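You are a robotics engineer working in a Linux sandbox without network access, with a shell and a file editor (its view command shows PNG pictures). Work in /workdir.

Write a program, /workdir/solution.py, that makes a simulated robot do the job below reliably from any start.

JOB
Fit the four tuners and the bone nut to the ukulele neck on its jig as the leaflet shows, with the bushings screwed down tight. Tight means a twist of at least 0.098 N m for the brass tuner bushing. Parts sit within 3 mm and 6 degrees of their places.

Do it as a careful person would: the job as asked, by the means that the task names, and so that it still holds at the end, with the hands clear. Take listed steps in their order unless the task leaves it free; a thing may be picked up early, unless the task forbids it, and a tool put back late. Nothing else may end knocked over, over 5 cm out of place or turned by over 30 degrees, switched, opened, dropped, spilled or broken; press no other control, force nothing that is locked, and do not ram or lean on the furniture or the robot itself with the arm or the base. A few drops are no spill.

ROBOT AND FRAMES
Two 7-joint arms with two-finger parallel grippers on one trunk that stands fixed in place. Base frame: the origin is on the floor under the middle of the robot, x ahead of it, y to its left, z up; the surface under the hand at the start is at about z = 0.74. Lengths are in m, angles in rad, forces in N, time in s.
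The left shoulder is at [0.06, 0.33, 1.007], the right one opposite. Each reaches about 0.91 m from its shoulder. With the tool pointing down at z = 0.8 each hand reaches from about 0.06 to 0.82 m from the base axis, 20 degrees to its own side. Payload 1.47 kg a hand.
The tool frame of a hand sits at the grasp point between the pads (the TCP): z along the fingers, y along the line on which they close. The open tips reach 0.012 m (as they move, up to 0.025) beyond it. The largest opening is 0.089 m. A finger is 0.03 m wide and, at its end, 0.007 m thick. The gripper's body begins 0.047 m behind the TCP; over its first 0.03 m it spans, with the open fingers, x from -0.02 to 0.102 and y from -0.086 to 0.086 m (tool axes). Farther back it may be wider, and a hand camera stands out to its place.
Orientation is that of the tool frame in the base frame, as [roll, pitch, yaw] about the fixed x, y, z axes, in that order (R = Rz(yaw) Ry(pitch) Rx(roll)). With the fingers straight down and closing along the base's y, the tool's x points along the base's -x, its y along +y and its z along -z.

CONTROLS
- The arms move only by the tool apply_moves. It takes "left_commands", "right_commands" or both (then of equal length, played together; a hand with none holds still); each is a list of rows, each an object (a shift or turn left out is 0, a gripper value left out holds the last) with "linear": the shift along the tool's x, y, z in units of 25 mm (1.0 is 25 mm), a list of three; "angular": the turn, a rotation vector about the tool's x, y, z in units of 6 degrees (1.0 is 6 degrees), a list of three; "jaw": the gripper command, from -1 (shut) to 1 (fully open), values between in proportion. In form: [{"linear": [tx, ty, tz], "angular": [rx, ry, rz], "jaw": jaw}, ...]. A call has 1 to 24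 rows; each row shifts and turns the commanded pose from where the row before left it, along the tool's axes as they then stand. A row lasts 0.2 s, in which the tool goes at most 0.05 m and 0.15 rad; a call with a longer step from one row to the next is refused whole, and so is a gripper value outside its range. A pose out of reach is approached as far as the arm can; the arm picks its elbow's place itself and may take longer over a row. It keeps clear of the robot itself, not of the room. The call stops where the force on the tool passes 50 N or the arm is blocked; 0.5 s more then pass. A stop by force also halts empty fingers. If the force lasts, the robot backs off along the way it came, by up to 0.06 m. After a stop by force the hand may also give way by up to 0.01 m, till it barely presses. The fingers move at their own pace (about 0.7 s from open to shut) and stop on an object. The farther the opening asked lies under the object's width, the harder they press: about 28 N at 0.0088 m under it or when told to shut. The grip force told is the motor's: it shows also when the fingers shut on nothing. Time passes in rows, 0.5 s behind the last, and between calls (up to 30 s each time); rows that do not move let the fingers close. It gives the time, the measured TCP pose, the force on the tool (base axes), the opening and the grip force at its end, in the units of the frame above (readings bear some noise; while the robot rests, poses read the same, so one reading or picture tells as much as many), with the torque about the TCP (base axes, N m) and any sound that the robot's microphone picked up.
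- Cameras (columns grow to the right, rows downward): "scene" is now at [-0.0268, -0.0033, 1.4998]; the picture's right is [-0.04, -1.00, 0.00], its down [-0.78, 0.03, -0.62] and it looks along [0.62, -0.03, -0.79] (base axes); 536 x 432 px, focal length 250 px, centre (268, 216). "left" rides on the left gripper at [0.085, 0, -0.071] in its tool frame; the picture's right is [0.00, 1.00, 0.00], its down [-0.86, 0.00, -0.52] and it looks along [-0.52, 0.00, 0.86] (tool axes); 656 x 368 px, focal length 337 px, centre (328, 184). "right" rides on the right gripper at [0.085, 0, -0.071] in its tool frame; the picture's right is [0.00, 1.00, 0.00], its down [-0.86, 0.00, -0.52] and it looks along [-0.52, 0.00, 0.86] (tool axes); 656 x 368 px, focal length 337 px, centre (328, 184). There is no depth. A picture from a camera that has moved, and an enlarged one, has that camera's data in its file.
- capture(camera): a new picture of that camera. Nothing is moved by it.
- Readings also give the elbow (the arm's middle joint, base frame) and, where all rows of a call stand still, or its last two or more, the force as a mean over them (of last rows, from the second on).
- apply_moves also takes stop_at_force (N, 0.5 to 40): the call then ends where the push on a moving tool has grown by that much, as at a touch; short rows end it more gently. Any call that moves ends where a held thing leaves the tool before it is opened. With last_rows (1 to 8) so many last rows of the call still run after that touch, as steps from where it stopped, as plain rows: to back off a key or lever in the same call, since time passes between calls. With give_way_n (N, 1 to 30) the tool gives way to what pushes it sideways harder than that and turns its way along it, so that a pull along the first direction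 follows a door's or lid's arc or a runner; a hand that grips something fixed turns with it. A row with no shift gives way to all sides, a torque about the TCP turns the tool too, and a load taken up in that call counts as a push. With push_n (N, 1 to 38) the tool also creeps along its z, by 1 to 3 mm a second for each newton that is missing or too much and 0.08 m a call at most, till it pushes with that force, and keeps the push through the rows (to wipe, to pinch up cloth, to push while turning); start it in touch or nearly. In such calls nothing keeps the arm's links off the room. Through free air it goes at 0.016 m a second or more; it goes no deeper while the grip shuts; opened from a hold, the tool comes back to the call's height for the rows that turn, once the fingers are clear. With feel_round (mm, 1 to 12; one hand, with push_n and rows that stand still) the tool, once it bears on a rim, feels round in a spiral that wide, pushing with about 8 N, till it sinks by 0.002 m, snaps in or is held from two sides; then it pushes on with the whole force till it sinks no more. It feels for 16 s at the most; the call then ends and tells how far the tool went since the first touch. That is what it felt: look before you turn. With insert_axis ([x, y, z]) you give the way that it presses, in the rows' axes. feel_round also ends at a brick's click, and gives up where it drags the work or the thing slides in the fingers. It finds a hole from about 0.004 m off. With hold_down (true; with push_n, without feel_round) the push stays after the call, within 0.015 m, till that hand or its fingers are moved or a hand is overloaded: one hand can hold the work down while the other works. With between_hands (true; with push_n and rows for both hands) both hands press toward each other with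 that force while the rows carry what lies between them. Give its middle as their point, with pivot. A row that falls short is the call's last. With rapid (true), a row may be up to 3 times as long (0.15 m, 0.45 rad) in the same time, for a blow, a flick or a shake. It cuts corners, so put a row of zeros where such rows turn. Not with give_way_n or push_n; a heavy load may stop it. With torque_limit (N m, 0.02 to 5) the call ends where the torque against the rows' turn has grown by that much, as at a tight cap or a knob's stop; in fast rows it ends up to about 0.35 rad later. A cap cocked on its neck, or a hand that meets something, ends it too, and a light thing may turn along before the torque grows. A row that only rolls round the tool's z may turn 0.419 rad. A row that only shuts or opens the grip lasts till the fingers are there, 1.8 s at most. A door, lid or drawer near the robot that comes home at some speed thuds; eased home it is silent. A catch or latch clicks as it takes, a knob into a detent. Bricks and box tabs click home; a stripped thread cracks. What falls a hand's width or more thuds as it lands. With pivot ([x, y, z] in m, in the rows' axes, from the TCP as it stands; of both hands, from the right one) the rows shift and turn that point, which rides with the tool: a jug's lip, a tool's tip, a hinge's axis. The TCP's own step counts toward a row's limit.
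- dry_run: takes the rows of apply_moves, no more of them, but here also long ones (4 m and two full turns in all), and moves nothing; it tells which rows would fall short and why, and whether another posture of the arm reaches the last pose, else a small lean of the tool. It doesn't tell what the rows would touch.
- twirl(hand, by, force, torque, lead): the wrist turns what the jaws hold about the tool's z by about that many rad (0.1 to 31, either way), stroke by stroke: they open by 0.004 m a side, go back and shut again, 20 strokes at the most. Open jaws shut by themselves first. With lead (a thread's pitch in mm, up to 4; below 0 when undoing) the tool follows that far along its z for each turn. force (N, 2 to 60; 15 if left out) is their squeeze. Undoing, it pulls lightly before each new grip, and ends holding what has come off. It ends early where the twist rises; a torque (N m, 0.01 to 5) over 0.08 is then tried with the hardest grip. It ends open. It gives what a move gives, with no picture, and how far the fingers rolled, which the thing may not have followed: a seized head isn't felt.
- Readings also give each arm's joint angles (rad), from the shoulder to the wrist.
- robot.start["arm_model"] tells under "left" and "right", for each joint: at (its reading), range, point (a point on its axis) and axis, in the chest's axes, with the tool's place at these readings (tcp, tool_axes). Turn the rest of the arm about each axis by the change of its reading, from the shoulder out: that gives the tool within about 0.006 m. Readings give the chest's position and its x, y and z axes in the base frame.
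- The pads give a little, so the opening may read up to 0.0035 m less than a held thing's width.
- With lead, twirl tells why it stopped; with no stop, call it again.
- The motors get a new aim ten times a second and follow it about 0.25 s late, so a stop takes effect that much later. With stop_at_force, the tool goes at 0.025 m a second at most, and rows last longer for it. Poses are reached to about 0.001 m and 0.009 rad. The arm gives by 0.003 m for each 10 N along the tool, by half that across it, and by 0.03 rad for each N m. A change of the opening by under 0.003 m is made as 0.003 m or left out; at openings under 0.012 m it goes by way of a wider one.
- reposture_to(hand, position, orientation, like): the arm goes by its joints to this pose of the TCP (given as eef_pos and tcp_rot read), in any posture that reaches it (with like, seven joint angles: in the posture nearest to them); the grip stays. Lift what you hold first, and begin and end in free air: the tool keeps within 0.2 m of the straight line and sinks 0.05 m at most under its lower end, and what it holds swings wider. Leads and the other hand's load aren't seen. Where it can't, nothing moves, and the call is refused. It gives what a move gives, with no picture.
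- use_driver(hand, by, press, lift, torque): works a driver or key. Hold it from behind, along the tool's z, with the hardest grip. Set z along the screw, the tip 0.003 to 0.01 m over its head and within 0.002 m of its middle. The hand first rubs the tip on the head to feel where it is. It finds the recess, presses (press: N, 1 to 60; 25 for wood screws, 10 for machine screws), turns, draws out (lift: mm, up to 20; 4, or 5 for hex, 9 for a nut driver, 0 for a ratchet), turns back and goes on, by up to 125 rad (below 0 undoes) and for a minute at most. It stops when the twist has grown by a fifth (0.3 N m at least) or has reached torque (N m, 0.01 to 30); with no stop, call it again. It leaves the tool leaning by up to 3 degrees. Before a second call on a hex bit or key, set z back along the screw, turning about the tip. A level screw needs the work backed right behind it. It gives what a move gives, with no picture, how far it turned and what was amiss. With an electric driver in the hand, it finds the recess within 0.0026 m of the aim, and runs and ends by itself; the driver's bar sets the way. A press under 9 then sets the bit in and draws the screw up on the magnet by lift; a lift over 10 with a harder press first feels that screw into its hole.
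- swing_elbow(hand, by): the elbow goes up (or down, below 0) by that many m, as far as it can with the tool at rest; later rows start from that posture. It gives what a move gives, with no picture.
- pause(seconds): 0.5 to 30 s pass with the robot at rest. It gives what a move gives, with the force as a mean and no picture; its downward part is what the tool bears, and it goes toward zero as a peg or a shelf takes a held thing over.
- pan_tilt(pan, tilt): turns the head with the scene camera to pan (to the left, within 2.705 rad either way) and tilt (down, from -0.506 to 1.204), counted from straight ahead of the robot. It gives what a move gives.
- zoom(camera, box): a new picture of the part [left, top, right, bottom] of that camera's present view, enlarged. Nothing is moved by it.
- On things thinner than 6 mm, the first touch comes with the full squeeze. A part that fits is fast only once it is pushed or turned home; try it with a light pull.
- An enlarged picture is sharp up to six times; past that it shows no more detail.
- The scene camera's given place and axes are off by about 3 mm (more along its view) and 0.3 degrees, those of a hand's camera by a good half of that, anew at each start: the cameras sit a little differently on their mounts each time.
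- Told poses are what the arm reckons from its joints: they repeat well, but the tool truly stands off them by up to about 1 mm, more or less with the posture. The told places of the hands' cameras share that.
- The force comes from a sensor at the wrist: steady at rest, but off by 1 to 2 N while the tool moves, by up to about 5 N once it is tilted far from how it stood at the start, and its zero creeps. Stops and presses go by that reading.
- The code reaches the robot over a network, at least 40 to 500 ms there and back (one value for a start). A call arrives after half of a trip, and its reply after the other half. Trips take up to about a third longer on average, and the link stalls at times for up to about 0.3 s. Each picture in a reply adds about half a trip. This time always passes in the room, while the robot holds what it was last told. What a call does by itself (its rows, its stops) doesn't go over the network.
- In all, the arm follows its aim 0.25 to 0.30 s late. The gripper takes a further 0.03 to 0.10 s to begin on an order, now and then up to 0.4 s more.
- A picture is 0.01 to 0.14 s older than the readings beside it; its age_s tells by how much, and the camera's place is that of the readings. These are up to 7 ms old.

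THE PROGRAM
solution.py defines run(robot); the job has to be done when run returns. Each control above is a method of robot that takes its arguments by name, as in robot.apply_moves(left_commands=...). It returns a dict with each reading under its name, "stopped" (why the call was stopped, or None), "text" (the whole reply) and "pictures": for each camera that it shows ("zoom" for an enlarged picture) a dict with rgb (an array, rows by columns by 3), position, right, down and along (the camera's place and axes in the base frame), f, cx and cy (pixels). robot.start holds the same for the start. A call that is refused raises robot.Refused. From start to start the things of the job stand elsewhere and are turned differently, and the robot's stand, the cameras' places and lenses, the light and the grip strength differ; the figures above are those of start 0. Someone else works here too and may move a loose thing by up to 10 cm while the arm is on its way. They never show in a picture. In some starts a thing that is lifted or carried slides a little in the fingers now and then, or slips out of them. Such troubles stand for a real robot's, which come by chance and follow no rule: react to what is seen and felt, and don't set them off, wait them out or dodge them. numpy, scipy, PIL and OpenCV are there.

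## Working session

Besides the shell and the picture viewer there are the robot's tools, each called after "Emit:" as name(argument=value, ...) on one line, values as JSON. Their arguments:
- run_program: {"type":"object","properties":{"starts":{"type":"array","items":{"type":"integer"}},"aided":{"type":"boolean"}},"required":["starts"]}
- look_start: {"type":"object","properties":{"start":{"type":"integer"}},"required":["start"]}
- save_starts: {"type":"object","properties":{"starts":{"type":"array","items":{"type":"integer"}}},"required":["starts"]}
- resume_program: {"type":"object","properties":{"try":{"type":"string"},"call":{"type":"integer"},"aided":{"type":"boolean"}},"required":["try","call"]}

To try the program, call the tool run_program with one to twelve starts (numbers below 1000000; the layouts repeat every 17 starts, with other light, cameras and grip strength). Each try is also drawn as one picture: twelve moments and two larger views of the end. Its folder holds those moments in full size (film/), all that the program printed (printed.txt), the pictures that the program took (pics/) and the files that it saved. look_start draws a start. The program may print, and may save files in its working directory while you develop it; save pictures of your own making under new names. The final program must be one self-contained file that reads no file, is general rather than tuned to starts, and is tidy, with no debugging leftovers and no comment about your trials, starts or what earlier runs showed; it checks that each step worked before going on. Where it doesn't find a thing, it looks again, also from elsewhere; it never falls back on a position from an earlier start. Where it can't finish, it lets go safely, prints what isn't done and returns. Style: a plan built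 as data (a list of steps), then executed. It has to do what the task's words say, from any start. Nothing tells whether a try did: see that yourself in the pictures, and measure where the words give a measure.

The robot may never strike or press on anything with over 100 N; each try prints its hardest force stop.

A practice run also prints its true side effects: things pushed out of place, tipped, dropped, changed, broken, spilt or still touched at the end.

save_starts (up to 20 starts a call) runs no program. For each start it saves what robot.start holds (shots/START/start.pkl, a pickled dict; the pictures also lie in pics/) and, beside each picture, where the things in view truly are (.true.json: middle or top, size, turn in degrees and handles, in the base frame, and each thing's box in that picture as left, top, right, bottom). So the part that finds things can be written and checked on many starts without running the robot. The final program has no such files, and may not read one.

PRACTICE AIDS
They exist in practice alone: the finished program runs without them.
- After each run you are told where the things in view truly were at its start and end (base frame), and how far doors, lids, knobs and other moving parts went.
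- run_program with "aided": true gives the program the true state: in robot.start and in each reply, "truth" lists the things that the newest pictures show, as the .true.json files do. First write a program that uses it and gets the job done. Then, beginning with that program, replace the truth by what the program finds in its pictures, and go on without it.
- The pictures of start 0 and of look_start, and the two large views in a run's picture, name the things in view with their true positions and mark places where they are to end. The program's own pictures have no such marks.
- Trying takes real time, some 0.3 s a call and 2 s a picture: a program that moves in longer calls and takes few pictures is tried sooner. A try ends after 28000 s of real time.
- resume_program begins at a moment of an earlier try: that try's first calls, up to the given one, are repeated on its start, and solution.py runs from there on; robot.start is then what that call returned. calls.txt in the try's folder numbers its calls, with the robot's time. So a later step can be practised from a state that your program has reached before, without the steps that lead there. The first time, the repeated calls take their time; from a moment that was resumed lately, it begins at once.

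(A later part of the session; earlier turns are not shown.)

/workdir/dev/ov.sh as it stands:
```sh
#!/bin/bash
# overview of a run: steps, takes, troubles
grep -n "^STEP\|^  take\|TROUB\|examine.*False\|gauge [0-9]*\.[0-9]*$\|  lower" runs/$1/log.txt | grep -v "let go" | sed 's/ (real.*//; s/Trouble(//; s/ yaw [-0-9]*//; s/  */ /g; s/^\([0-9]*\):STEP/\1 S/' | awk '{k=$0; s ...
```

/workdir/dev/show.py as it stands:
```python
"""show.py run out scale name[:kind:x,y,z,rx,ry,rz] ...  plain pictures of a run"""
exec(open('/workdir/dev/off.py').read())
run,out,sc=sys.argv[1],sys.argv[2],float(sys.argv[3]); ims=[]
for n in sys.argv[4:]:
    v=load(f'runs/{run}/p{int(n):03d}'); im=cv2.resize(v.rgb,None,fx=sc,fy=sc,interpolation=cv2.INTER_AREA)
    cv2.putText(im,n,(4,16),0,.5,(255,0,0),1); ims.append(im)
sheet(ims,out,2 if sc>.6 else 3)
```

Emit:
run_program(starts=[69,70,72,73,75,78,79,80,84])

```text
start 69: the program ran to its end; ended at 3025 s after 732 calls; force stops 0; side effects: none; picture: runs/019_start69/film.png
truly, at the start (base frame, m): ukulele tuner middle [0.422, 0.075, 0.76], turned -123.0 degrees; ukulele tuner middle [0.558, 0.098, 0.778], turned -180.0 degrees; ukulele tuner middle [0.42, 0.016, 0.76], turned 165.0 degrees; ukulele tuner middle [0.684, 0.046, 0.778], turned -150.0 degrees; ukulele neck middle [0.495, 0.112, 0.777], turned -90.0 degrees; white bone nut middle [0.566, -0.11, 0.745], turned 100.0 degrees; brass tuner bushing middle [0.656, -0.115, 0.746], turned -29.0 degrees; brass tuner bushing middle [0.703, -0.034, 0.746], turned -109.0 degrees; brass tuner bushing middle [0.602, 0.04, 0.764], turned -88.0 degrees; brass tuner bushing middle [0.602, 0.118, 0.764], turned -9.0 degrees; brass baseplate middle [0.5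, -0.202, 0.747], turned -90.0 degrees; polishing cloth middle [0.544, 0.43, 0.76], its own corners [[0.553, 0.39, 0.741], [0.618, 0.45, 0.741], [0.566, 0.371, 0.765], [0.422, 0.464, 0.741]], 22% lying open; tuner jig board middle [0.575, 0.112, 0.755], turned -90.0 degrees; wound coil middle [0.585, -0.193, 0.746], turned -90.0 degrees; wax tin middle [0.74, 0.392, 0.76], turned -90.0 degrees; wound coil middle [0.643, -0.193, 0.746], turned -90.0 degrees
truly, at the end (base frame, m): ukulele tuner middle [0.646, 0.223, 0.778], turned -93.0 degrees; ukulele tuner middle [0.584, 0.27, 0.778], turned 90.0 degrees; ukulele tuner middle [0.646, 0.269, 0.778], turned -93.0 degrees; ukulele neck middle [0.611, 0.112, 0.78], turned -92.0 degrees; brass tuner bushing middle [0.382, 0.157, 0.746], turned 154.0 degrees; brass tuner bushing middle [0.633, 0.27, 0.785], turned -170.0 degrees; brass tuner bushing middle [0.632, 0.224, 0.785], turned -77.0 degrees; brass tuner bushing middle [0.597, 0.224, 0.785], turned -87.0 degrees; polishing cloth middle [0.544, 0.43, 0.76], its own corners [[0.553, 0.39, 0.741], [0.618, 0.45, 0.741], [0.566, 0.371, 0.765], [0.422, 0.464, 0.741]], 22% lying open; brass baseplate middle [0.5, -0.202, 0.747], turned -90.0 degrees; ceramic bar magnet middle [0.6, -0.527, 0.744], turned -90.0 degrees; black tone knob middle [0.538, 0.672, 0.756], turned -90.0 degrees; maple spacer middle [0.65, -0.527, 0.744], turned -90.0 degrees; wound coil middle [0.585, -0.193, 0.746], turned -90.0 degrees
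put bushing 4 on its post: the right arm was stopped: stopped in row 18 (right hand): the arm was blocked (forearm on something outside); the commanded pose is now the measured one
have the hands empty: the right arm was stopped: stopped in row 8 (right hand): the arm was blocked (forearm on something outside); the commanded pose is now the measured one
have the hands empty: the right arm was stopped: stopped in row 8 (right hand): the arm was blocked (forearm on something outside); the commanded pose is now the measured one
have the hands empty: the right arm was stopped: stopped in row 8 (right hand): the arm was blocked (forearm on something outside); the commanded pose is now the measured one
have the hands empty: the right arm was stopped: stopped in row 8 (right hand): the arm was blocked; the commanded pose is now the measured one
have the hands empty: the right arm was stopped: stopped in row 8 (right hand): the arm was blocked (forearm on something outside); the commanded pose is now the measured one
have the hands empty: the right arm was stopped: stopped in row 8 (right hand): the arm was blocked (forearm on something outside); the commanded pose is now the measured one
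have the hands empty: the right arm was stopped: stopped in row 7 (right hand): the arm was blocked (forearm on something outside); the commanded pose is now the measured one
have the hands empty: the right arm was stopped: stopped in row 7 (right hand): the arm was blocked (forearm on something outside); the commanded pose is now the measured one
Not done: have the hands empty; put bushing 4 on its post; screw bushing 4 tight; stand the nut in its slot; look the work over

start 70: the program ran to its end; ended at 1768 s after 794 calls; force stops 0; side effects: none; picture: runs/019_start70/film.png
truly, at the start (base frame, m): ukulele tuner middle [0.558, 0.074, 0.778], turned -180.0 degrees; ukulele tuner middle [0.403, 0.004, 0.76], turned 76.0 degrees; ukulele tuner middle [0.573, -0.086, 0.778], turned -145.0 degrees; ukulele tuner middle [0.606, 0.077, 0.778], turned -16.0 degrees; ukulele neck middle [0.495, 0.013, 0.777], turned -90.0 degrees; white bone nut middle [0.698, 0.073, 0.745], turned -166.0 degrees; brass tuner bushing middle [0.63, -0.108, 0.764], turned 28.0 degrees; brass tuner bushing middle [0.61, -0.03, 0.764], turned 58.0 degrees; brass tuner bushing middle [0.673, -0.123, 0.764], turned -7.0 degrees; brass tuner bushing middle [0.596, -0.179, 0.764], turned 105.0 degrees; brass baseplate middle [0.5, -0.302, 0.747], turned -90.0 degrees; wound coil middle [0.585, -0.292, 0.746], turned -90.0 degrees; polishing cloth middle [0.544, 0.33, 0.76], its own corners [[0.553, 0.29, 0.741], [0.618, 0.35, 0.741], [0.565, 0.271, 0.765], [0.422, 0.364, 0.741]], 22% lying open; tuner jig board middle [0.575, 0.012, 0.755], turned -90.0 degrees; wound coil middle [0.643, -0.292, 0.746], turned -90.0 degrees; cream pickup cover middle [0.72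, -0.297, 0.752], turned -90.0 degrees
truly, at the end (base frame, m): ukulele tuner middle [0.584, 0.171, 0.778], turned 86.0 degrees; ukulele tuner middle [0.646, 0.17, 0.778], turned -93.0 degrees; ukulele tuner middle [0.646, 0.124, 0.778], turned -93.0 degrees; ukulele tuner middle [0.584, 0.125, 0.778], turned 87.0 degrees; ukulele neck middle [0.615, 0.013, 0.78], turned -90.0 degrees; white bone nut middle [0.616, 0.082, 0.788], turned -90.0 degrees; brass tuner bushing middle [0.598, 0.125, 0.785], turned -16.0 degrees; brass tuner bushing middle [0.633, 0.124, 0.785], turned 76.0 degrees; brass tuner bushing middle [0.633, 0.17, 0.785], turned -75.0 degrees; brass tuner bushing middle [0.598, 0.17, 0.785], turned 104.0 degrees; brass baseplate middle [0.5, -0.302, 0.747], turned -90.0 degrees; polishing cloth middle [0.544, 0.33, 0.76], its own corners [[0.553, 0.29, 0.741], [0.618, 0.35, 0.741], [0.565, 0.271, 0.765], [0.422, 0.364, 0.741]], 22% lying open; black tone knob middle [0.538, 0.572, 0.756], turned -90.0 degrees; wound coil middle [0.585, -0.292, 0.746], turned -90.0 degrees; knurled cap nut middle [0.6, 0.57, 0.754], turned -90.0 degrees; ceramic bar magnet middle [0.6, -0.627, 0.744], turned -90.0 degrees
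Done: tuners, neck, bushings and nut are fitted.

start 72: the program ran to its end; ended at 1989 s after 866 calls; force stops 0; side effects: none; picture: runs/019_start72/film.png
truly, at the start (base frame, m): ukulele tuner middle [0.658, 0.074, 0.778], turned -180.0 degrees; ukulele tuner middle [0.658, -0.001, 0.778], turned -180.0 degrees; ukulele tuner middle [0.507, 0.009, 0.76], turned 122.0 degrees; ukulele tuner middle [0.721, 0.04, 0.778], turned -89.0 degrees; ukulele neck middle [0.595, 0.013, 0.777], turned -90.0 degrees; white bone nut middle [0.701, 0.001, 0.763], turned -60.0 degrees; brass tuner bushing middle [0.701, -0.106, 0.764], turned 103.0 degrees; brass tuner bushing middle [0.728, -0.051, 0.764], turned -174.0 degrees; brass tuner bushing middle [0.616, -0.211, 0.747], turned -54.0 degrees; polishing cloth middle [0.644, 0.33, 0.76], its own corners [[0.653, 0.29, 0.741], [0.718, 0.35, 0.741], [0.665, 0.271, 0.765], [0.522, 0.364, 0.741]], 22% lying open; tuner jig board middle [0.675, 0.012, 0.755], turned -90.0 degrees; brass baseplate middle [0.6, -0.302, 0.747], turned -90.0 degrees
truly, at the end (base frame, m): ukulele tuner middle [0.684, 0.171, 0.778], turned 87.0 degrees; ukulele tuner middle [0.746, 0.17, 0.778], turned -93.0 degrees; ukulele tuner middle [0.684, 0.125, 0.778], turned 87.0 degrees; ukulele tuner middle [0.746, 0.124, 0.778], turned -93.0 degrees; ukulele neck middle [0.715, 0.013, 0.78], turned -90.0 degrees; white bone nut middle [0.715, 0.082, 0.788], turned -90.0 degrees; brass tuner bushing middle [0.733, 0.17, 0.785], turned 43.0 degrees; brass tuner bushing middle [0.733, 0.124, 0.785], turned -80.0 degrees; brass tuner bushing middle [0.697, 0.124, 0.785], turned -80.0 degrees; brass tuner bushing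 middle [0.697, 0.17, 0.785], turned -169.0 degrees; brass baseplate middle [0.6, -0.302, 0.747], turned -90.0 degrees; polishing cloth middle [0.644, 0.33, 0.76], its own corners [[0.653, 0.29, 0.741], [0.718, 0.35, 0.741], [0.665, 0.271, 0.765], [0.522, 0.364, 0.741]], 22% lying open; black tone knob middle [0.638, 0.572, 0.756], turned -90.0 degrees
lay the neck over the posts: the neck slipped in the fingers
have the hands empty: the neck has fallen
put bushing 1 on its post: the bushing slipped in the fingers
have the hands empty: the bushing has fallen
Done: tuners, neck, bushings and nut are fitted.

start 73: the program ran to its end; ended at 1918 s after 765 calls; force stops 0; side effects: none; picture: runs/019_start73/film.png
truly, at the start (base frame, m): ukulele tuner middle [0.632, 0.076, 0.778], turned 139.0 degrees; ukulele tuner middle [0.465, -0.041, 0.76], turned -141.0 degrees; ukulele tuner middle [0.609, -0.06, 0.778], turned -136.0 degrees; ukulele tuner middle [0.672, -0.022, 0.778], turned -150.0 degrees; ukulele neck middle [0.545, 0.013, 0.777], turned -90.0 degrees; white bone nut middle [0.707, -0.205, 0.758], turned -168.0 degrees; brass tuner bushing middle [0.651, 0.165, 0.764], turned 13.0 degrees; brass tuner bushing middle [0.699, -0.07, 0.764], turned 28.0 degrees; brass tuner bushing middle [0.722, -0.142, 0.764], turned 163.0 degrees; brass tuner bushing middle [0.638, -0.205, 0.747], turned -178.0 degrees; tuner jig board middle [0.625, 0.012, 0.755], turned -90.0 degrees; polishing cloth middle [0.594, 0.33, 0.76], its own corners [[0.603, 0.29, 0.741], [0.668, 0.35, 0.741], [0.615, 0.271, 0.765], [0.472, 0.364, 0.741]], 22% lying open; brass baseplate middle [0.55, -0.302, 0.747], turned -90.0 degrees; wound coil middle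 [0.635, -0.292, 0.746], turned -90.0 degrees; wound coil middle [0.693, -0.292, 0.746], turned -90.0 degrees
truly, at the end (base frame, m): ukulele tuner middle [0.634, 0.125, 0.778], turned 87.0 degrees; ukulele tuner middle [0.634, 0.171, 0.778], turned 86.0 degrees; ukulele tuner middle [0.696, 0.169, 0.778], turned -93.0 degrees; ukulele tuner middle [0.696, 0.124, 0.778], turned -93.0 degrees; ukulele neck middle [0.664, 0.012, 0.78], turned -90.0 degrees; white bone nut middle [0.665, 0.081, 0.788], turned 90.0 degrees; brass tuner bushing middle [0.648, 0.124, 0.785], turned 43.0 degrees; brass tuner bushing middle [0.682, 0.124, 0.785], turned -137.0 degrees; brass tuner bushing middle [0.683, 0.17, 0.785], turned 164.0 degrees; brass tuner bushing middle [0.648, 0.17, 0.785], turned 15.0 degrees; brass baseplate middle [0.55, -0.302, 0.747], turned -90.0 degrees; polishing cloth middle [0.594, 0.33, 0.76], its own corners [[0.603, 0.29, 0.741], [0.668, 0.35, 0.741], [0.615, 0.271, 0.765], [0.472, 0.364, 0.741]], 22% lying open; black tone knob middle [0.588, 0.572, 0.756], turned -90.0 degrees; wound coil middle [0.635, -0.292, 0.746], turned -90.0 degrees; knurled cap nut middle [0.65, 0.57, 0.754], turned -90.0 degrees
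stand the nut in its slot: the nut lies otherwise than was thought
Done: tuners, neck, bushings and nut are fitted.

start 75: the program ran to its end; ended at 2599 s after 1405 calls; force stops 0; side effects: none; picture: runs/019_start75/film.png
truly, at the start (base frame, m): ukulele tuner middle [0.401, -0.067, 0.76], turned 16.0 degrees; ukulele tuner middle [0.4, -0.144, 0.76], turned 144.0 degrees; ukulele tuner middle [0.558, -0.176, 0.778], turned -180.0 degrees; ukulele tuner middle [0.557, -0.345, 0.762], turned -5.0 degrees; ukulele neck middle [0.495, -0.087, 0.777], turned -90.0 degrees; white bone nut middle [0.647, -0.313, 0.755], turned -165.0 degrees; brass tuner bushing middle [0.602, -0.077, 0.764], turned 148.0 degrees; brass tuner bushing middle [0.563, -0.24, 0.764], turned 7.0 degrees; brass tuner bushing middle [0.613, -0.018, 0.764], turned -45.0 degrees; brass tuner bushing middle [0.636, -0.271, 0.764], turned 1.0 degrees; tuner jig board middle [0.575, -0.088, 0.755], turned -90.0 degrees; polishing cloth middle [0.544, 0.23, 0.76], its own corners [[0.553, 0.19, 0.741], [0.618, 0.25, 0.741], [0.565, 0.171, 0.765], [0.422, 0.264, 0.741]], 22% lying open; brass baseplate middle [0.5, -0.402, 0.747], turned -90.0 degrees; wound coil middle [0.585, -0.392, 0.746], turned -90.0 degrees; wound coil middle [0.643, -0.392, 0.746], turned -90.0 degrees
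truly, at the end (base frame, m): ukulele tuner middle [0.646, 0.071, 0.778], turned -90.0 degrees; ukulele tuner middle [0.584, 0.024, 0.778], turned 89.0 degrees; ukulele tuner middle [0.646, 0.025, 0.778], turned -91.0 degrees; ukulele tuner middle [0.584, 0.07, 0.778], turned 89.0 degrees; ukulele neck middle [0.617, -0.086, 0.785], turned -90.0 degrees; white bone nut middle [0.647, -0.313, 0.754], turned -165.0 degrees; brass tuner bushing middle [0.385, 0.023, 0.746], turned 30.0 degrees; brass tuner bushing middle [0.563, -0.24, 0.764], turned 7.0 degrees; brass tuner bushing middle [0.34, -0.037, 0.746], turned -90.0 degrees; brass tuner bushing middle [0.34, -0.096, 0.746], turned 120.0 degrees; brass baseplate middle [0.5, -0.402, 0.747], turned -90.0 degrees; black tone knob middle [0.538, 0.472, 0.756], turned -90.0 degrees; wound coil middle [0.585, -0.392, 0.746], turned -90.0 degrees; knurled cap nut middle [0.6, 0.47, 0.754], turned -90.0 degrees; polishing cloth middle [0.544, 0.23, 0.76], its own corners [[0.553, 0.19, 0.741], [0.618, 0.25, 0.741], [0.565, 0.171, 0.765], [0.422, 0.264, 0.741]], 22% lying open; wound coil middle [0.643, -0.392, 0.746], turned -90.0 degrees
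stand tuner 4 in its pocket: the tuner could not be reached by the fingers
lay the neck over the posts: the neck does not lie flat over the posts
stand tuner 1 in its pocket: no loose tuner was found
stand tuner 1 in its pocket: no loose tuner was found
stand tuner 1 in its pocket: no loose tuner was found
stand tuner 1 in its pocket: no loose tuner was found
stand tuner 1 in its pocket: no loose tuner was found
stand tuner 1 in its pocket: no loose tuner was found
stand tuner 1 in its pocket: no loose tuner was found
Not done: find the jig and the parts; stand tuner 1 in its pocket; stand tuner 2 in its pocket; stand tuner 3 in its pocket; stand tuner 4 in its pocket; lay the neck over the posts; put bushing 1 on its post; screw bushing 1 tight; put bushing 2 on its post; screw bushing 2 tight; put bushing 3 on its post; screw bushing 3 tight; put bushing 4 on its post; screw bushing 4 tight; stand the nut in its slot; look the work over

start 78: the program ran to its end; ended at 2415 s after 946 calls; force stops 0; side effects: none; picture: runs/019_start78/film.png
truly, at the start (base frame, m): ukulele tuner middle [0.477, -0.054, 0.76], turned 70.0 degrees; ukulele tuner middle [0.626, -0.122, 0.778], turned -151.0 degrees; ukulele tuner middle [0.482, 0.026, 0.76], turned -22.0 degrees; ukulele tuner middle [0.675, -0.12, 0.778], turned -167.0 degrees; ukulele neck middle [0.545, -0.037, 0.777], turned -90.0 degrees; white bone nut middle [0.579, -0.26, 0.755], turned 166.0 degrees; brass tuner bushing middle [0.734, 0.088, 0.764], turned 118.0 degrees; brass tuner bushing middle [0.701, -0.029, 0.764], turned -7.0 degrees; brass tuner bushing middle [0.712, 0.022, 0.764], turned 128.0 degrees; brass tuner bushing middle [0.677, -0.064, 0.764], turned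 113.0 degrees; tuner jig board middle [0.625, -0.038, 0.755], turned -90.0 degrees; polishing cloth middle [0.594, 0.28, 0.76], its own corners [[0.603, 0.24, 0.741], [0.668, 0.3, 0.741], [0.615, 0.221, 0.765], [0.472, 0.314, 0.741]], 22% lying open; brass baseplate middle [0.55, -0.352, 0.747], turned -90.0 degrees; wound coil middle [0.635, -0.342, 0.746], turned -90.0 degrees; wound coil middle [0.693, -0.342, 0.746], turned -90.0 degrees
truly, at the end (base frame, m): ukulele tuner middle [0.634, 0.121, 0.778], turned 86.0 degrees; ukulele tuner middle [0.634, 0.075, 0.778], turned 87.0 degrees; ukulele tuner middle [0.696, 0.074, 0.778], turned -93.0 degrees; ukulele tuner middle [0.696, 0.12, 0.778], turned -93.0 degrees; ukulele neck middle [0.665, -0.037, 0.78], turned -90.0 degrees; white bone nut middle [0.665, 0.032, 0.788], turned 90.0 degrees; brass tuner bushing middle [0.647, 0.121, 0.785], turned 160.0 degrees; brass tuner bushing middle [0.682, 0.074, 0.785], turned -49.0 degrees; brass tuner bushing middle [0.647, 0.074, 0.785], turned 72.0 degrees; brass tuner bushing middle [0.682, 0.12, 0.785], turned -168.0 degrees; brass baseplate middle [0.55, -0.352, 0.747], turned -90.0 degrees; black tone knob middle [0.588, 0.522, 0.756], turned -90.0 degrees; polishing cloth middle [0.594, 0.28, 0.76], its own corners [[0.603, 0.24, 0.741], [0.668, 0.3, 0.741], [0.615, 0.221, 0.765], [0.472, 0.314, 0.741]], 22% lying open; wound coil middle [0.635, -0.342, 0.746], turned -90.0 degrees; knurled cap nut middle [0.65, 0.52, 0.754], turned -90.0 degrees
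stand tuner 4 in its pocket: the jig is not where it was
stand the nut in its slot: the nut would not go in
A tuner does not seem to be in its place.
Done: tuners, neck, bushings and nut are fitted.

start 79: the program ran to its end; ended at 2362 s after 874 calls; force stops 0; side effects: none; picture: runs/019_start79/film.png
truly, at the start (base frame, m): ukulele tuner middle [0.473, -0.043, 0.76], turned 64.0 degrees; ukulele tuner middle [0.603, -0.138, 0.778], turned 10.0 degrees; ukulele tuner middle [0.62, 0.044, 0.778], turned -45.0 degrees; ukulele tuner middle [0.691, -0.115, 0.778], turned 77.0 degrees; ukulele neck middle [0.545, -0.037, 0.777], turned -90.0 degrees; white bone nut middle [0.734, -0.018, 0.763], turned -34.0 degrees; brass tuner bushing middle [0.719, 0.058, 0.764], turned -74.0 degrees; brass tuner bushing middle [0.665, -0.034, 0.764], turned 142.0 degrees; brass tuner bushing middle [0.685, 0.009, 0.764], turned 75.0 degrees; brass tuner bushing middle [0.724, -0.24, 0.764], turned -83.0 degrees; polishing cloth middle [0.594, 0.28, 0.76], its own corners [[0.603, 0.24, 0.741], [0.668, 0.3, 0.741], [0.615, 0.221, 0.765], [0.472, 0.314, 0.741]], 22% lying open; brass baseplate middle [0.55, -0.352, 0.747], turned -90.0 degrees; tuner jig board middle [0.625, -0.038, 0.755], turned -90.0 degrees; wound coil middle [0.635, -0.342, 0.746], turned -90.0 degrees; wound coil middle [0.693, -0.342, 0.746], turned -90.0 degrees; wax tin middle [0.79, 0.243, 0.76], turned -90.0 degrees
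truly, at the end (base frame, m): ukulele tuner middle [0.696, 0.12, 0.778], turned -93.0 degrees; ukulele tuner middle [0.634, 0.075, 0.778], turned 87.0 degrees; ukulele tuner middle [0.634, 0.121, 0.778], turned 86.0 degrees; ukulele tuner middle [0.696, 0.074, 0.778], turned -92.0 degrees; ukulele neck middle [0.664, -0.037, 0.78], turned -90.0 degrees; white bone nut middle [0.666, 0.031, 0.788], turned 90.0 degrees; brass tuner bushing middle [0.682, 0.075, 0.785], turned -141.0 degrees; brass tuner bushing middle [0.647, 0.121, 0.785], turned -141.0 degrees; brass tuner bushing middle [0.682, 0.121, 0.785], turned -110.0 degrees; brass tuner bushing middle [0.647, 0.075, 0.785], turned -46.0 degrees; brass baseplate middle [0.55, -0.352, 0.747], turned -90.0 degrees; black tone knob middle [0.588, 0.522, 0.756], turned -90.0 degrees; polishing cloth middle [0.594, 0.28, 0.76], its own corners [[0.603, 0.24, 0.741], [0.668, 0.3, 0.741], [0.615, 0.221, 0.765], [0.472, 0.314, 0.741]], 22% lying open; wound coil middle [0.635, -0.342, 0.746], turned -90.0 degrees; knurled cap nut middle [0.65, 0.52, 0.754], turned -90.0 degrees
clear the neck's place on the jig: the bushing slipped in the fingers
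have the hands empty: the bushing has fallen
clear the neck's place on the jig: the bushing slipped in the fingers
have the hands empty: the bushing has fallen
stand tuner 3 in its pocket: the tuner slipped in the fingers
have the hands empty: the tuner has fallen
Done: tuners, neck, bushings and nut are fitted.

start 80: the program ran to its end; ended at 2362 s after 976 calls; force stops 0; side effects: none; picture: runs/019_start80/film.png
truly, at the start (base frame, m): ukulele tuner middle [0.634, 0.108, 0.778], turned 90.0 degrees; ukulele tuner middle [0.608, 0.048, 0.778], turned -180.0 degrees; ukulele tuner middle [0.473, 0.079, 0.76], turned -137.0 degrees; ukulele tuner middle [0.773, 0.025, 0.75], turned -87.0 degrees; ukulele neck middle [0.545, 0.062, 0.777], turned -90.0 degrees; white bone nut middle [0.661, 0.06, 0.763], turned -53.0 degrees; brass tuner bushing middle [0.603, 0.189, 0.764], turned 139.0 degrees; brass tuner bushing middle [0.724, 0.169, 0.764], turned -50.0 degrees; brass tuner bushing middle [0.704, 0.085, 0.764], turned -132.0 degrees; brass tuner bushing middle [0.755, 0.122, 0.746], turned -120.0 degrees; brass baseplate middle [0.55, -0.252, 0.747], turned -90.0 degrees; wound coil middle [0.635, -0.243, 0.746], turned -90.0 degrees; tuner jig board middle [0.625, 0.062, 0.755], turned -90.0 degrees; wound coil middle [0.693, -0.243, 0.746], turned -90.0 degrees; polishing cloth middle [0.594, 0.38, 0.76], its own corners [[0.603, 0.34, 0.741], [0.668, 0.4, 0.741], [0.616, 0.321, 0.765], [0.472, 0.414, 0.741]], 22% lying open; cream pickup cover middle [0.77, -0.248, 0.752], turned -90.0 degrees
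truly, at the end (base frame, m): ukulele tuner middle [0.696, 0.174, 0.778], turned -93.0 degrees; ukulele tuner middle [0.696, 0.22, 0.778], turned -93.0 degrees; ukulele tuner middle [0.634, 0.175, 0.778], turned 87.0 degrees; ukulele tuner middle [0.634, 0.221, 0.778], turned 86.0 degrees; ukulele neck middle [0.663, 0.063, 0.78], turned -91.0 degrees; white bone nut middle [0.664, 0.132, 0.788], turned -91.0 degrees; brass tuner bushing middle [0.682, 0.22, 0.785], turned 102.0 degrees; brass tuner bushing middle [0.683, 0.174, 0.785], turned -78.0 degrees; brass tuner bushing middle [0.647, 0.174, 0.785], turned -167.0 degrees; brass tuner bushing middle [0.647, 0.22, 0.785], turned -49.0 degrees; polishing cloth middle [0.594, 0.38, 0.76], its own corners [[0.603, 0.34, 0.741], [0.668, 0.4, 0.741], [0.616, 0.321, 0.765], [0.472, 0.414, 0.741]], 22% lying open; brass baseplate middle [0.55, -0.252, 0.747], turned -90.0 degrees; black tone knob middle [0.588, 0.622, 0.756], turned -90.0 degrees; ceramic bar magnet middle [0.65, -0.577, 0.744], turned -90.0 degrees
stand tuner 4 in its pocket: the tuner was not gripped as meant
put bushing 2 on its post: the bushing is no longer where it was
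stand the nut in its slot: the nut would not go in
Done: tuners, neck, bushings and nut are fitted.

start 84: the program ran to its end; ended at 1990 s after 878 calls; force stops 0; side effects: none; picture: runs/019_start84/film.png
truly, at the start (base frame, m): ukulele tuner middle [0.559, 0.073, 0.778], turned -15.0 degrees; ukulele tuner middle [0.558, -0.001, 0.778], turned -180.0 degrees; ukulele tuner middle [0.397, -0.016, 0.76], turned 61.0 degrees; ukulele tuner middle [0.622, -0.046, 0.778], turned -12.0 degrees; ukulele neck middle [0.495, 0.013, 0.777], turned -90.0 degrees; white bone nut middle [0.701, -0.217, 0.745], turned 48.0 degrees; brass tuner bushing middle [0.705, -0.061, 0.746], turned -61.0 degrees; brass tuner bushing middle [0.675, 0.115, 0.764], turned -70.0 degrees; brass tuner bushing middle [0.654, -0.098, 0.764], turned -75.0 degrees; brass tuner bushing middle [0.639, 0.05, 0.764], turned 91.0 degrees; brass baseplate middle [0.5, -0.302, 0.747], turned -90.0 degrees; wound coil middle [0.585, -0.292, 0.746], turned -90.0 degrees; wound coil middle [0.643, -0.292, 0.746], turned -90.0 degrees; cream pickup cover middle [0.72, -0.297, 0.752], turned -90.0 degrees; tuner jig board middle [0.575, 0.012, 0.755], turned -90.0 degrees; polishing cloth middle [0.544, 0.33, 0.76], its own corners [[0.553, 0.29, 0.741], [0.618, 0.35, 0.741], [0.565, 0.271, 0.765], [0.422, 0.364, 0.741]], 22% lying open
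truly, at the end (base frame, m): ukulele tuner middle [0.584, 0.125, 0.778], turned 87.0 degrees; ukulele tuner middle [0.646, 0.123, 0.778], turned -93.0 degrees; ukulele tuner middle [0.584, 0.171, 0.778], turned 87.0 degrees; ukulele tuner middle [0.646, 0.17, 0.778], turned -93.0 degrees; ukulele neck middle [0.612, 0.013, 0.78], turned -91.0 degrees; white bone nut middle [0.614, 0.082, 0.788], turned 89.0 degrees; brass tuner bushing middle [0.597, 0.17, 0.785], turned -108.0 degrees; brass tuner bushing middle [0.632, 0.124, 0.785], turned -19.0 degrees; brass tuner bushing middle [0.597, 0.124, 0.785], turned 134.0 degrees; brass tuner bushing middle [0.632, 0.17, 0.785], turned 131.0 degrees; brass baseplate middle [0.5, -0.302, 0.747], turned -90.0 degrees; polishing cloth middle [0.544, 0.33, 0.76], its own corners [[0.553, 0.29, 0.741], [0.618, 0.35, 0.741], [0.565, 0.271, 0.765], [0.422, 0.364, 0.741]], 22% lying open; black tone knob middle [0.538, 0.572, 0.756], turned -90.0 degrees; wound coil middle [0.585, -0.292, 0.746], turned -90.0 degrees; knurled cap nut middle [0.6, 0.57, 0.754], turned -90.0 degrees; ceramic bar magnet middle [0.6, -0.627, 0.744], turned -90.0 degrees
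put bushing 4 on its post: the bushing could not be taken upright
Done: tuners, neck, bushings and nut are fitted.
```

```bash
cd /workdir; dev/ov.sh 019_start75 | sed -n '/lay the neck/,$p' | head -14; n=$(grep -n "STEP lay the neck" runs/019_start75/log.txt | head -1 | cut -d: -f1); sed -n "$n,+75p" runs/019_start75/log.txt | grep -v pause | cut -c1-150 | tail -48; grep -h sound runs/019*/log.txt | sort | uniq -c
```

```text
483 S lay the neck over the posts
494: take neck [494.7 46.9 767.5] tilt 0 by right cost 1.4 w 38.4 o 46 lean 0 off 0 bite 12.3 then None
520: lower 4.4 [0.6,0.8,4.4,-0.1,-0.1,-0.3]
550: TROUBLE 'the neck does not lie flat over the posts')
552 S find the jig and the parts
597: examine tuner [587. 24. 766.] -> False [587.3 24.3 766.5] tilt 146
606: examine tuner [ 591. -230. 793.] -> False [ 590.8 -230.4 792.5] tilt 88
615: examine tuner [615. -13. 779.] -> False [615.1 -13.1 778.6] tilt 9
624: examine tuner [ 629. -246. 764.] -> False [ 628.6 -246.3 764.4] tilt 140
633: examine tuner [ 639. -242. 792.] -> False [ 639.4 -241.7 791.9] tilt 94
698: examine tuner [ 593. -459. 758.] -> False [ 593.2 -459.1 757.6] tilt 11
707: examine tuner [ 480. -363. 761.] -> False [ 479.9 -363.1 760.8] tilt 94
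742: examine tuner [ 610. -239. 779.] -> False [ 610.1 -238.9 778.7] tilt 147
751: examine tuner [ 510. -374. 750.] -> False [ 510.1 -373.7 750. ] tilt 88
      pic p076
    fit take p076 0.73 n450 d[0.2,-0.1,0.0,0.0,-0.0,0.0] -> [494.9  46.7 767.5] yaw 0 tilt 0
      #367 r apply  at [494.4 -51.4 839.7] yaw -90 lean 0 e [-0.6  1.9 -0.7] w 45.6 F [0.7 0.2 0.1] 
      #368 r apply  at [495.  -51.2 813.2] yaw -90 lean 0 e [ 0.   2.1 -0.2] w 45.6 F [0.7 0.2 0.3] 
      #370 r apply  at [494.5 -52.5 813. ] yaw -90 lean 0 e [-0.6  2.6 -0.8] w 45.6 F [0.9 0.1 0.3] 
      #372 r apply  at [495.3 -53.5 814. ] yaw -90 lean 0 e [-0.3  2.5 -0.2] w 45.6 F [0.5 0.2 0.3] 
   !#373 r apply {'stop_at_force': 6} at [495.5 -53.7 790.7] yaw -90 lean 0 e [-0.1  2.3 -0.5] w 45.6 F [0.9 0.3 0.3] 
      #375 r apply  at [495.6 -53.6 790.9] yaw -90 lean 0 e [ 0.   2.4 -0.3] w 38.4 F [0.8 0.4 0.4] 
      #376 r apply  at [495.1 -54.  815.7] yaw -90 lean 0 e [-0.5  2.  -0.5] w 38.4 F [ 0.5  0.3 -1.4] 
      #377 r apply  at [617.1 -51.1 833.3] yaw -90 lean 0 e [ 0.1  1.7 -0.6] w 38.4 F [ 0.6  0.2 -1.2] 
      pic p077
    fit aim_at p077 0.72 n323 d[0.7,-0.1,-0.0,0.2,-0.2,-0.0] -> [617.   49.  809.8] yaw 0 tilt 0
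      #380 r apply  at [616.  -50.8 828.1] yaw -90 lean 0 e [-0.3  1.9  0.2] w 38.4 F [ 0.8  0.  -1.3] 
      #382 r apply  at [616.2 -53.6 828.2] yaw -90 lean 0 e [-0.3  1.  -0.2] w 38.4 F [ 0.8  0.3 -1.3] 
      #384 r apply  at [616.7 -52.1 827.7] yaw -90 lean 0 e [ 0.   1.7 -0.5] w 38.4 F [ 0.5  0.2 -1.2] 
   !#385 r apply {'stop_at_force': 6} at [616.3 -51.9 798.7] yaw -90 lean 0 e [-0.4  1.9  7.1] w 38.4 F [ 0.4 -0.3  0.3] stopped in row 19 (right hand
  lower 4.4 [0.6,0.8,4.4,-0.1,-0.1,-0.3]
      #387 r apply  at [616.3 -51.9 798.7] yaw -90 lean 0 e [-0.4  1.9  0. ] w 48.4 F [0.6 0.  0.2] 
      #388 r apply  at [616.  -52.9 843.1] yaw -90 lean 0 e [-0.7  0.9 -0.6] w 48.4 F [ 0.6 -0.1  0. ] 
      #389 r apply  at [615.9 -52.4 843.4] yaw -90 lean 0 e [-0.8  1.4 -0.3] w 0.0 F [0.7 0.4 0.2] 
      #390 r apply  at [615.6 -51.2 819.7] yaw -90 lean 0 e [-0.7  1.4 -0.6] w 0.0 F [-0.1 -0.4  1.7] 
   !#391 r apply {'stop_at_force': 10} at [616.5 -51.2 819.7] yaw -90 lean 0 e [ 0.2  1.4 10.4] w 0.0 F [0.3 0.  1.1] stopped in row 6 (right hand): t
      #392 r apply  at [615.7 -52.  853.9] yaw -90 lean 0 e [-0.6  0.6 -0.8] w 0.0 F [0.6 0.1 0.1] 
      #393 r apply  at [572.4  37.  959.9] yaw -72 lean 14 e [ 0.3  1.  -0.8] w 88.7 F [ 0.5  0.2 -0.7] 
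      pic p078
      #396 r apply  at [648.3  62.6 960.9] yaw -71 lean 14 e [0.4 0.8 0.2] w 88.7 F [ 0.2  0.  -0.3] 
      pic p079
    fit lay_neck p078,p079 0.49 n997 d[0.6,1.1,4.4,0.0,0.3,0.2] -> [616.1  48.5 774.8] yaw 1 tilt 0
      #399 r apply  at [619.7  77.  960.6] yaw -162 lean 14 e [ 0.5  1.1 -0.1] w 88.7 F [0.5 0.2 0.4] 
      pic p080
      #402 r apply  at [644.9   0.7 960.2] yaw -162 lean 14 e [-0.   0.6 -0.5] w 88.7 F [0.6 0.1 0.2] 
      pic p081
    fit lay_neck p080,p081 0.60 n1241 d[0.5,1.2,6.0,-0.1,0.7,0.2] -> [616.   48.7 776.4] yaw 1 tilt 1
      #405 r apply  at [ 326.1 -426.3 1018.7] yaw -90 lean 0 e [-3.9  3.7 -1.3] w 88.7 F [0.5 0.4 0.3] 
      #406 r repos  at [ 330.2 -429.4 1020. ] yaw -90 lean 0 e [0.2 0.6 0. ] w 88.7 F [ 0.4 -0.1  0.3] 
      #407 l apply  at [650.7   5.9 961.1] yaw 76 lean 14 e [ 0.4 -0.1  0.4] w 88.3 F [-0.4 -0.7  0. ] 
      pic p082
      #410 l apply  at [572.4  25.2 959.5] yaw 76 lean 14 e [-0.2  0.1 -1.2] w 88.3 F [-0.9 -0.7 -0.3] 
      pic p083
    fit lay_neck p082,p083 0.39 n872 d[0.8,1.3,1.2,-1.0,0.3,0.3] -> [616.2  48.7 771.6] yaw 1 tilt 1
  TROUBLE Trouble('the neck does not lie flat over the posts')
  state 2
STEP find the jig and the parts (real 796s, clock 639.5)
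      #413 l apply  at [ 497.3   53.3 1021.6] yaw 6 lean 16 e [-0.7  0.  -1.5] w 88.3 F [-0.8 -0.7 -0.6] 
      pic p084
      pic p085
      pic p086
      #418 l apply  at [ 606.9   47.8 1022.1] yaw 155 lean 12 e [ 0.2 -0.2 -1. ] w 88.3 F [-0.6 -0.4 -0.2] 
```

```bash
cd /workdir; python3 dev/show.py 019_start75 v/a.png 0.9 77 78 81 82; grep -h "fit lay_neck" runs/019_start75/log.txt | head -4 | cut -c1-150;  for s in 69 70 72 73 78 79 80 84; do echo $s $(sed -n '/STEP lay the neck/,/STEP put/p' runs/019_start$s/log.txt | grep "  lower\|take neck\|fit lay_neck.* n[0-9]\{3,4\} .*77[0-9]\.[0-9]\]" | sed 's/ yaw.*//; s/fit lay_neck p[0-9p,]*//; s/-> .*//'); done; sed -n '/STEP lay the neck/,/STEP put/p' runs/019_start70/log.txt | grep "'stop_at_force': \(6\|10\)" | cut -c1-140
```

```text
    fit lay_neck p074,p075 0.44 n629 d[-0.0,0.5,-0.0,-0.0,0.0,-0.2] -> [632.1  24.9 758. ] yaw -91 tilt 0
    fit lay_neck p074,p075 0.45 n672 d[0.1,0.3,-0.0,-0.0,0.0,-0.8] -> [631.9  70.9 758. ] yaw -90 tilt 0
    fit lay_neck p074,p075 0.45 n675 d[-0.2,-0.1,-0.0,-0.0,-0.0,0.3] -> [597.1  23.9 758. ] yaw 89 tilt 0
    fit lay_neck p074,p075 0.46 n703 d[-0.1,-0.1,-0.0,-0.0,-0.0,-0.1] -> [597.1  70.4 758. ] yaw 90 tilt 0
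69 take neck [494.6 246.4 767.7] lower -0.2 [0.9,0.3,-0.2,0.1,0.0,-0.0] 0.53 n1094 d[0.9,1.0,0.0,0.0,0.0,-0.1]
70 take neck [495. 146.8 767.2] lower 3.5 [-0.0,0.0,3.5,-0.4,-0.3,0.1] 0.60 n1091 d[-1.0,-0.6,0.4,-0.1,-0.3,0.5] 0.61 n1093 d[-1.2,-0.8,0.0,-0.0,-0.0,0.5]
72 take neck [594.4 147. 766.6] take neck [599.8 149.2 766.7] lower 3.3 [0.7,-0.5,3.3,-0.9,-0.2,-0.0] 0.71 n1199 d[0.2,-0.8,1.2,0.3,-0.8,-0.1] 0.69 n1199 d[-0.3,-0.9,0.0,-0.0,-0.0,-0.1]
73 take neck [544.8 147.8 767. ] lower -1.1 [0.0,0.1,-1.1,-0.2,0.0,0.1] 0.60 n1098 d[0.1,0.8,-0.0,0.0,0.0,0.0]
78 take neck [545. 96.6 768.9] lower 1.3 [-0.1,0.1,1.3,1.1,-0.1,0.3] 0.65 n1270 d[1.6,-0.3,0.4,0.2,-0.4,0.1] 0.64 n1270 d[1.5,-0.4,-0.0,0.0,-0.0,0.1]
79 take neck [545.3 96.8 767.1] lower -0.6 [0.3,-1.0,-0.6,-0.3,-0.2,-0.1] 0.66 n1258 d[1.0,-0.4,1.2,0.5,-0.3,0.0] 0.64 n1259 d[0.7,-0.8,0.0,-0.0,-0.0,0.2]
80 take neck [545.1 196. 767.4] lower -0.5 [-0.4,-0.2,-0.5,0.0,-0.1,0.4] 0.69 n1095 d[0.6,0.4,-0.2,-0.1,0.4,0.1] 0.68 n1095 d[0.6,0.5,-0.0,0.0,0.0,0.2]
84 take neck [494.9 147. 767.6] lower 3.9 [0.8,-0.4,3.9,0.2,-0.1,-0.2] 0.69 n1095 d[0.0,-0.8,0.0,0.0,-0.0,0.0]
   !#384 l apply {'stop_at_force': 6} at [495.9  46.3 790.3] yaw -90 lean 0 e [ 1.2  0.5 -0.8] w 45.6 F [-0.5 -0.3 -0.8] 
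   !#395 l apply {'stop_at_force': 6} at [617.   47.2 797.8] yaw -89 lean 0 e [1.  0.3 6. ] w 38.0 F [-0.6 -0.7 -1. ] stopped in row 19 (lef
   !#401 l apply {'stop_at_force': 10} at [618.6  48.7 814.9] yaw -89 lean 0 e [1.6 1.  5.6] w 0.0 F [-1.1 -0.3 -0.4] stopped in row 8 (left
```

View /workdir/v/a.png

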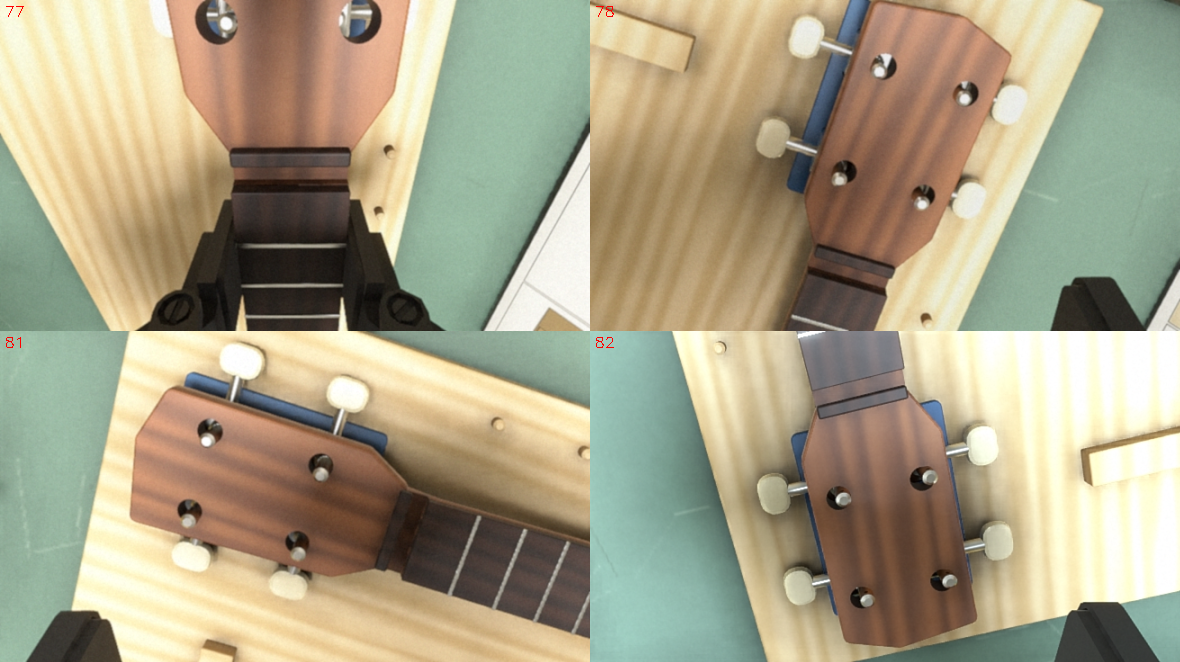

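```bash
cd /workdir; grep -h -i "feel\|spiral" runs/009*/printed.txt runs/01[01]*/printed.txt | cut -c1-420 | head -8; grep -h "feel_round" dev/e*.py | cut -c1-200; echo; n=$(grep -n "STEP put bushing 4" runs/019_start69/log.txt | head -1 | cut -d: -f1); sed -n "$n,+80p" runs/019_start69/log.txt | grep -v "pause\|pic p\|fit " | cut -c1-150 | awk '/take|TROUB|STEP|stopped in/{print p; print; p=""; next}{p=$0}' | head -24
```

```text
  #95 l apply_moves {'push_n': 8, 'feel_round': 3} at [632.8 224.5 789. ] e [-2.4  1.4 -4.1] [ 0.07  0.4  -0.46] w 20.0 F [-0.7  0.4  1.7] stopped in row 3 (left hand): it sank and bears again, or is held from two sides; the commanded pose is now the measured one
  #168 l apply_moves {'push_n': 8, 'feel_round': 3} at [596.2 270.8 788.2] e [-3.   0.1 -4.1] [0.19 0.8  0.23] w 20.0 F [-0.6  0.3  0.7] stopped in row 3 (left hand): it sank and bears again, or is held from two sides; the commanded pose is now the measured one
  #45 l apply_moves {'push_n': 8, 'feel_round': 3} at [593.4 223.5 790.8] e [-2.1 -0.3 -1.1] [-0.18 -1.49  0.51] w 20.0 F [-0.4  0.   0.3] stopped in row 3 (left hand): it sank and bears again, or is held from two sides; the commanded pose is now the measured one
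            L.play([L.aim] * 3, push_n=8, feel_round=3); print('tuner-goal', six(inv(goal) @ L.pose @ held))
        L.play([L.aim] * 3, push_n=8, feel_round=3); print('tuner-goal', six(inv(goal) @ L.pose @ held))
            L.play([L.aim] * 3, push_n=8, feel_round=3); print('tuner-goal', six(inv(goal) @ L.pose @ held))
            L.play([L.aim] * 3, push_n=8, feel_round=3); print('tuner-goal', six(inv(goal) @ L.pose @ held))


STEP put bushing 4 on its post (real 2531s, clock 2954.5)

  take bushing [ 655.9 -114.9  751.6] yaw 179 tilt 178 by right cost 70.9 w 15 o 23 lean 2 off -10 bite 4.7 then [ 1.22 24.09]
      #720 r apply  at [492.2  37.3 845.8] yaw -165 lean 42 e [-0.4 -0.   1.3] w 14.0 F [ 0.9  0.3 -1.4] 
   !#721 r apply  at [383.7 145.6 780.7] yaw -90 lean 70 e [-0.3  0.6  6.6] w 14.0 F [ 0.5 -0.5 -1.4] stopped in row 18 (right hand): the arm was bloc

  TROUBLE Trouble('the right arm was stopped: stopped in row 18 (right hand): the arm was blocked (forearm on something outside); the commanded pose i
  state 1
STEP have the hands empty (real 2557s, clock 2994.6)

   !#722 r apply  at [383.3 145.7 783.4] yaw -89 lean 71 e [-0.5  0.9  9.9] w 14.0 F [-2.7 -0.2 -1.9] stopped in row 8 (right hand): the arm was block

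  TROUBLE Trouble('the right arm was stopped: stopped in row 8 (right hand): the arm was blocked (forearm on something outside); the commanded pose is
  state 2
STEP have the hands empty (real 2560s, clock 2997.3)

   !#723 r apply  at [384.1 143.9 782.9] yaw -90 lean 71 e [ 0.3 -0.8  9.6] w 14.0 F [ 0.3  0.2 -1.8] stopped in row 8 (right hand): the arm was block

  TROUBLE Trouble('the right arm was stopped: stopped in row 8 (right hand): the arm was blocked (forearm on something outside); the commanded pose is
  state 3
STEP have the hands empty (real 2562s, clock 3000.0)

   !#724 r apply  at [385.4 144.8 785.3] yaw -90 lean 71 e [ 1.6  0.1 11.9] w 14.0 F [ 0.5 -0.1 -1.6] stopped in row 8 (right hand): the arm was block
```

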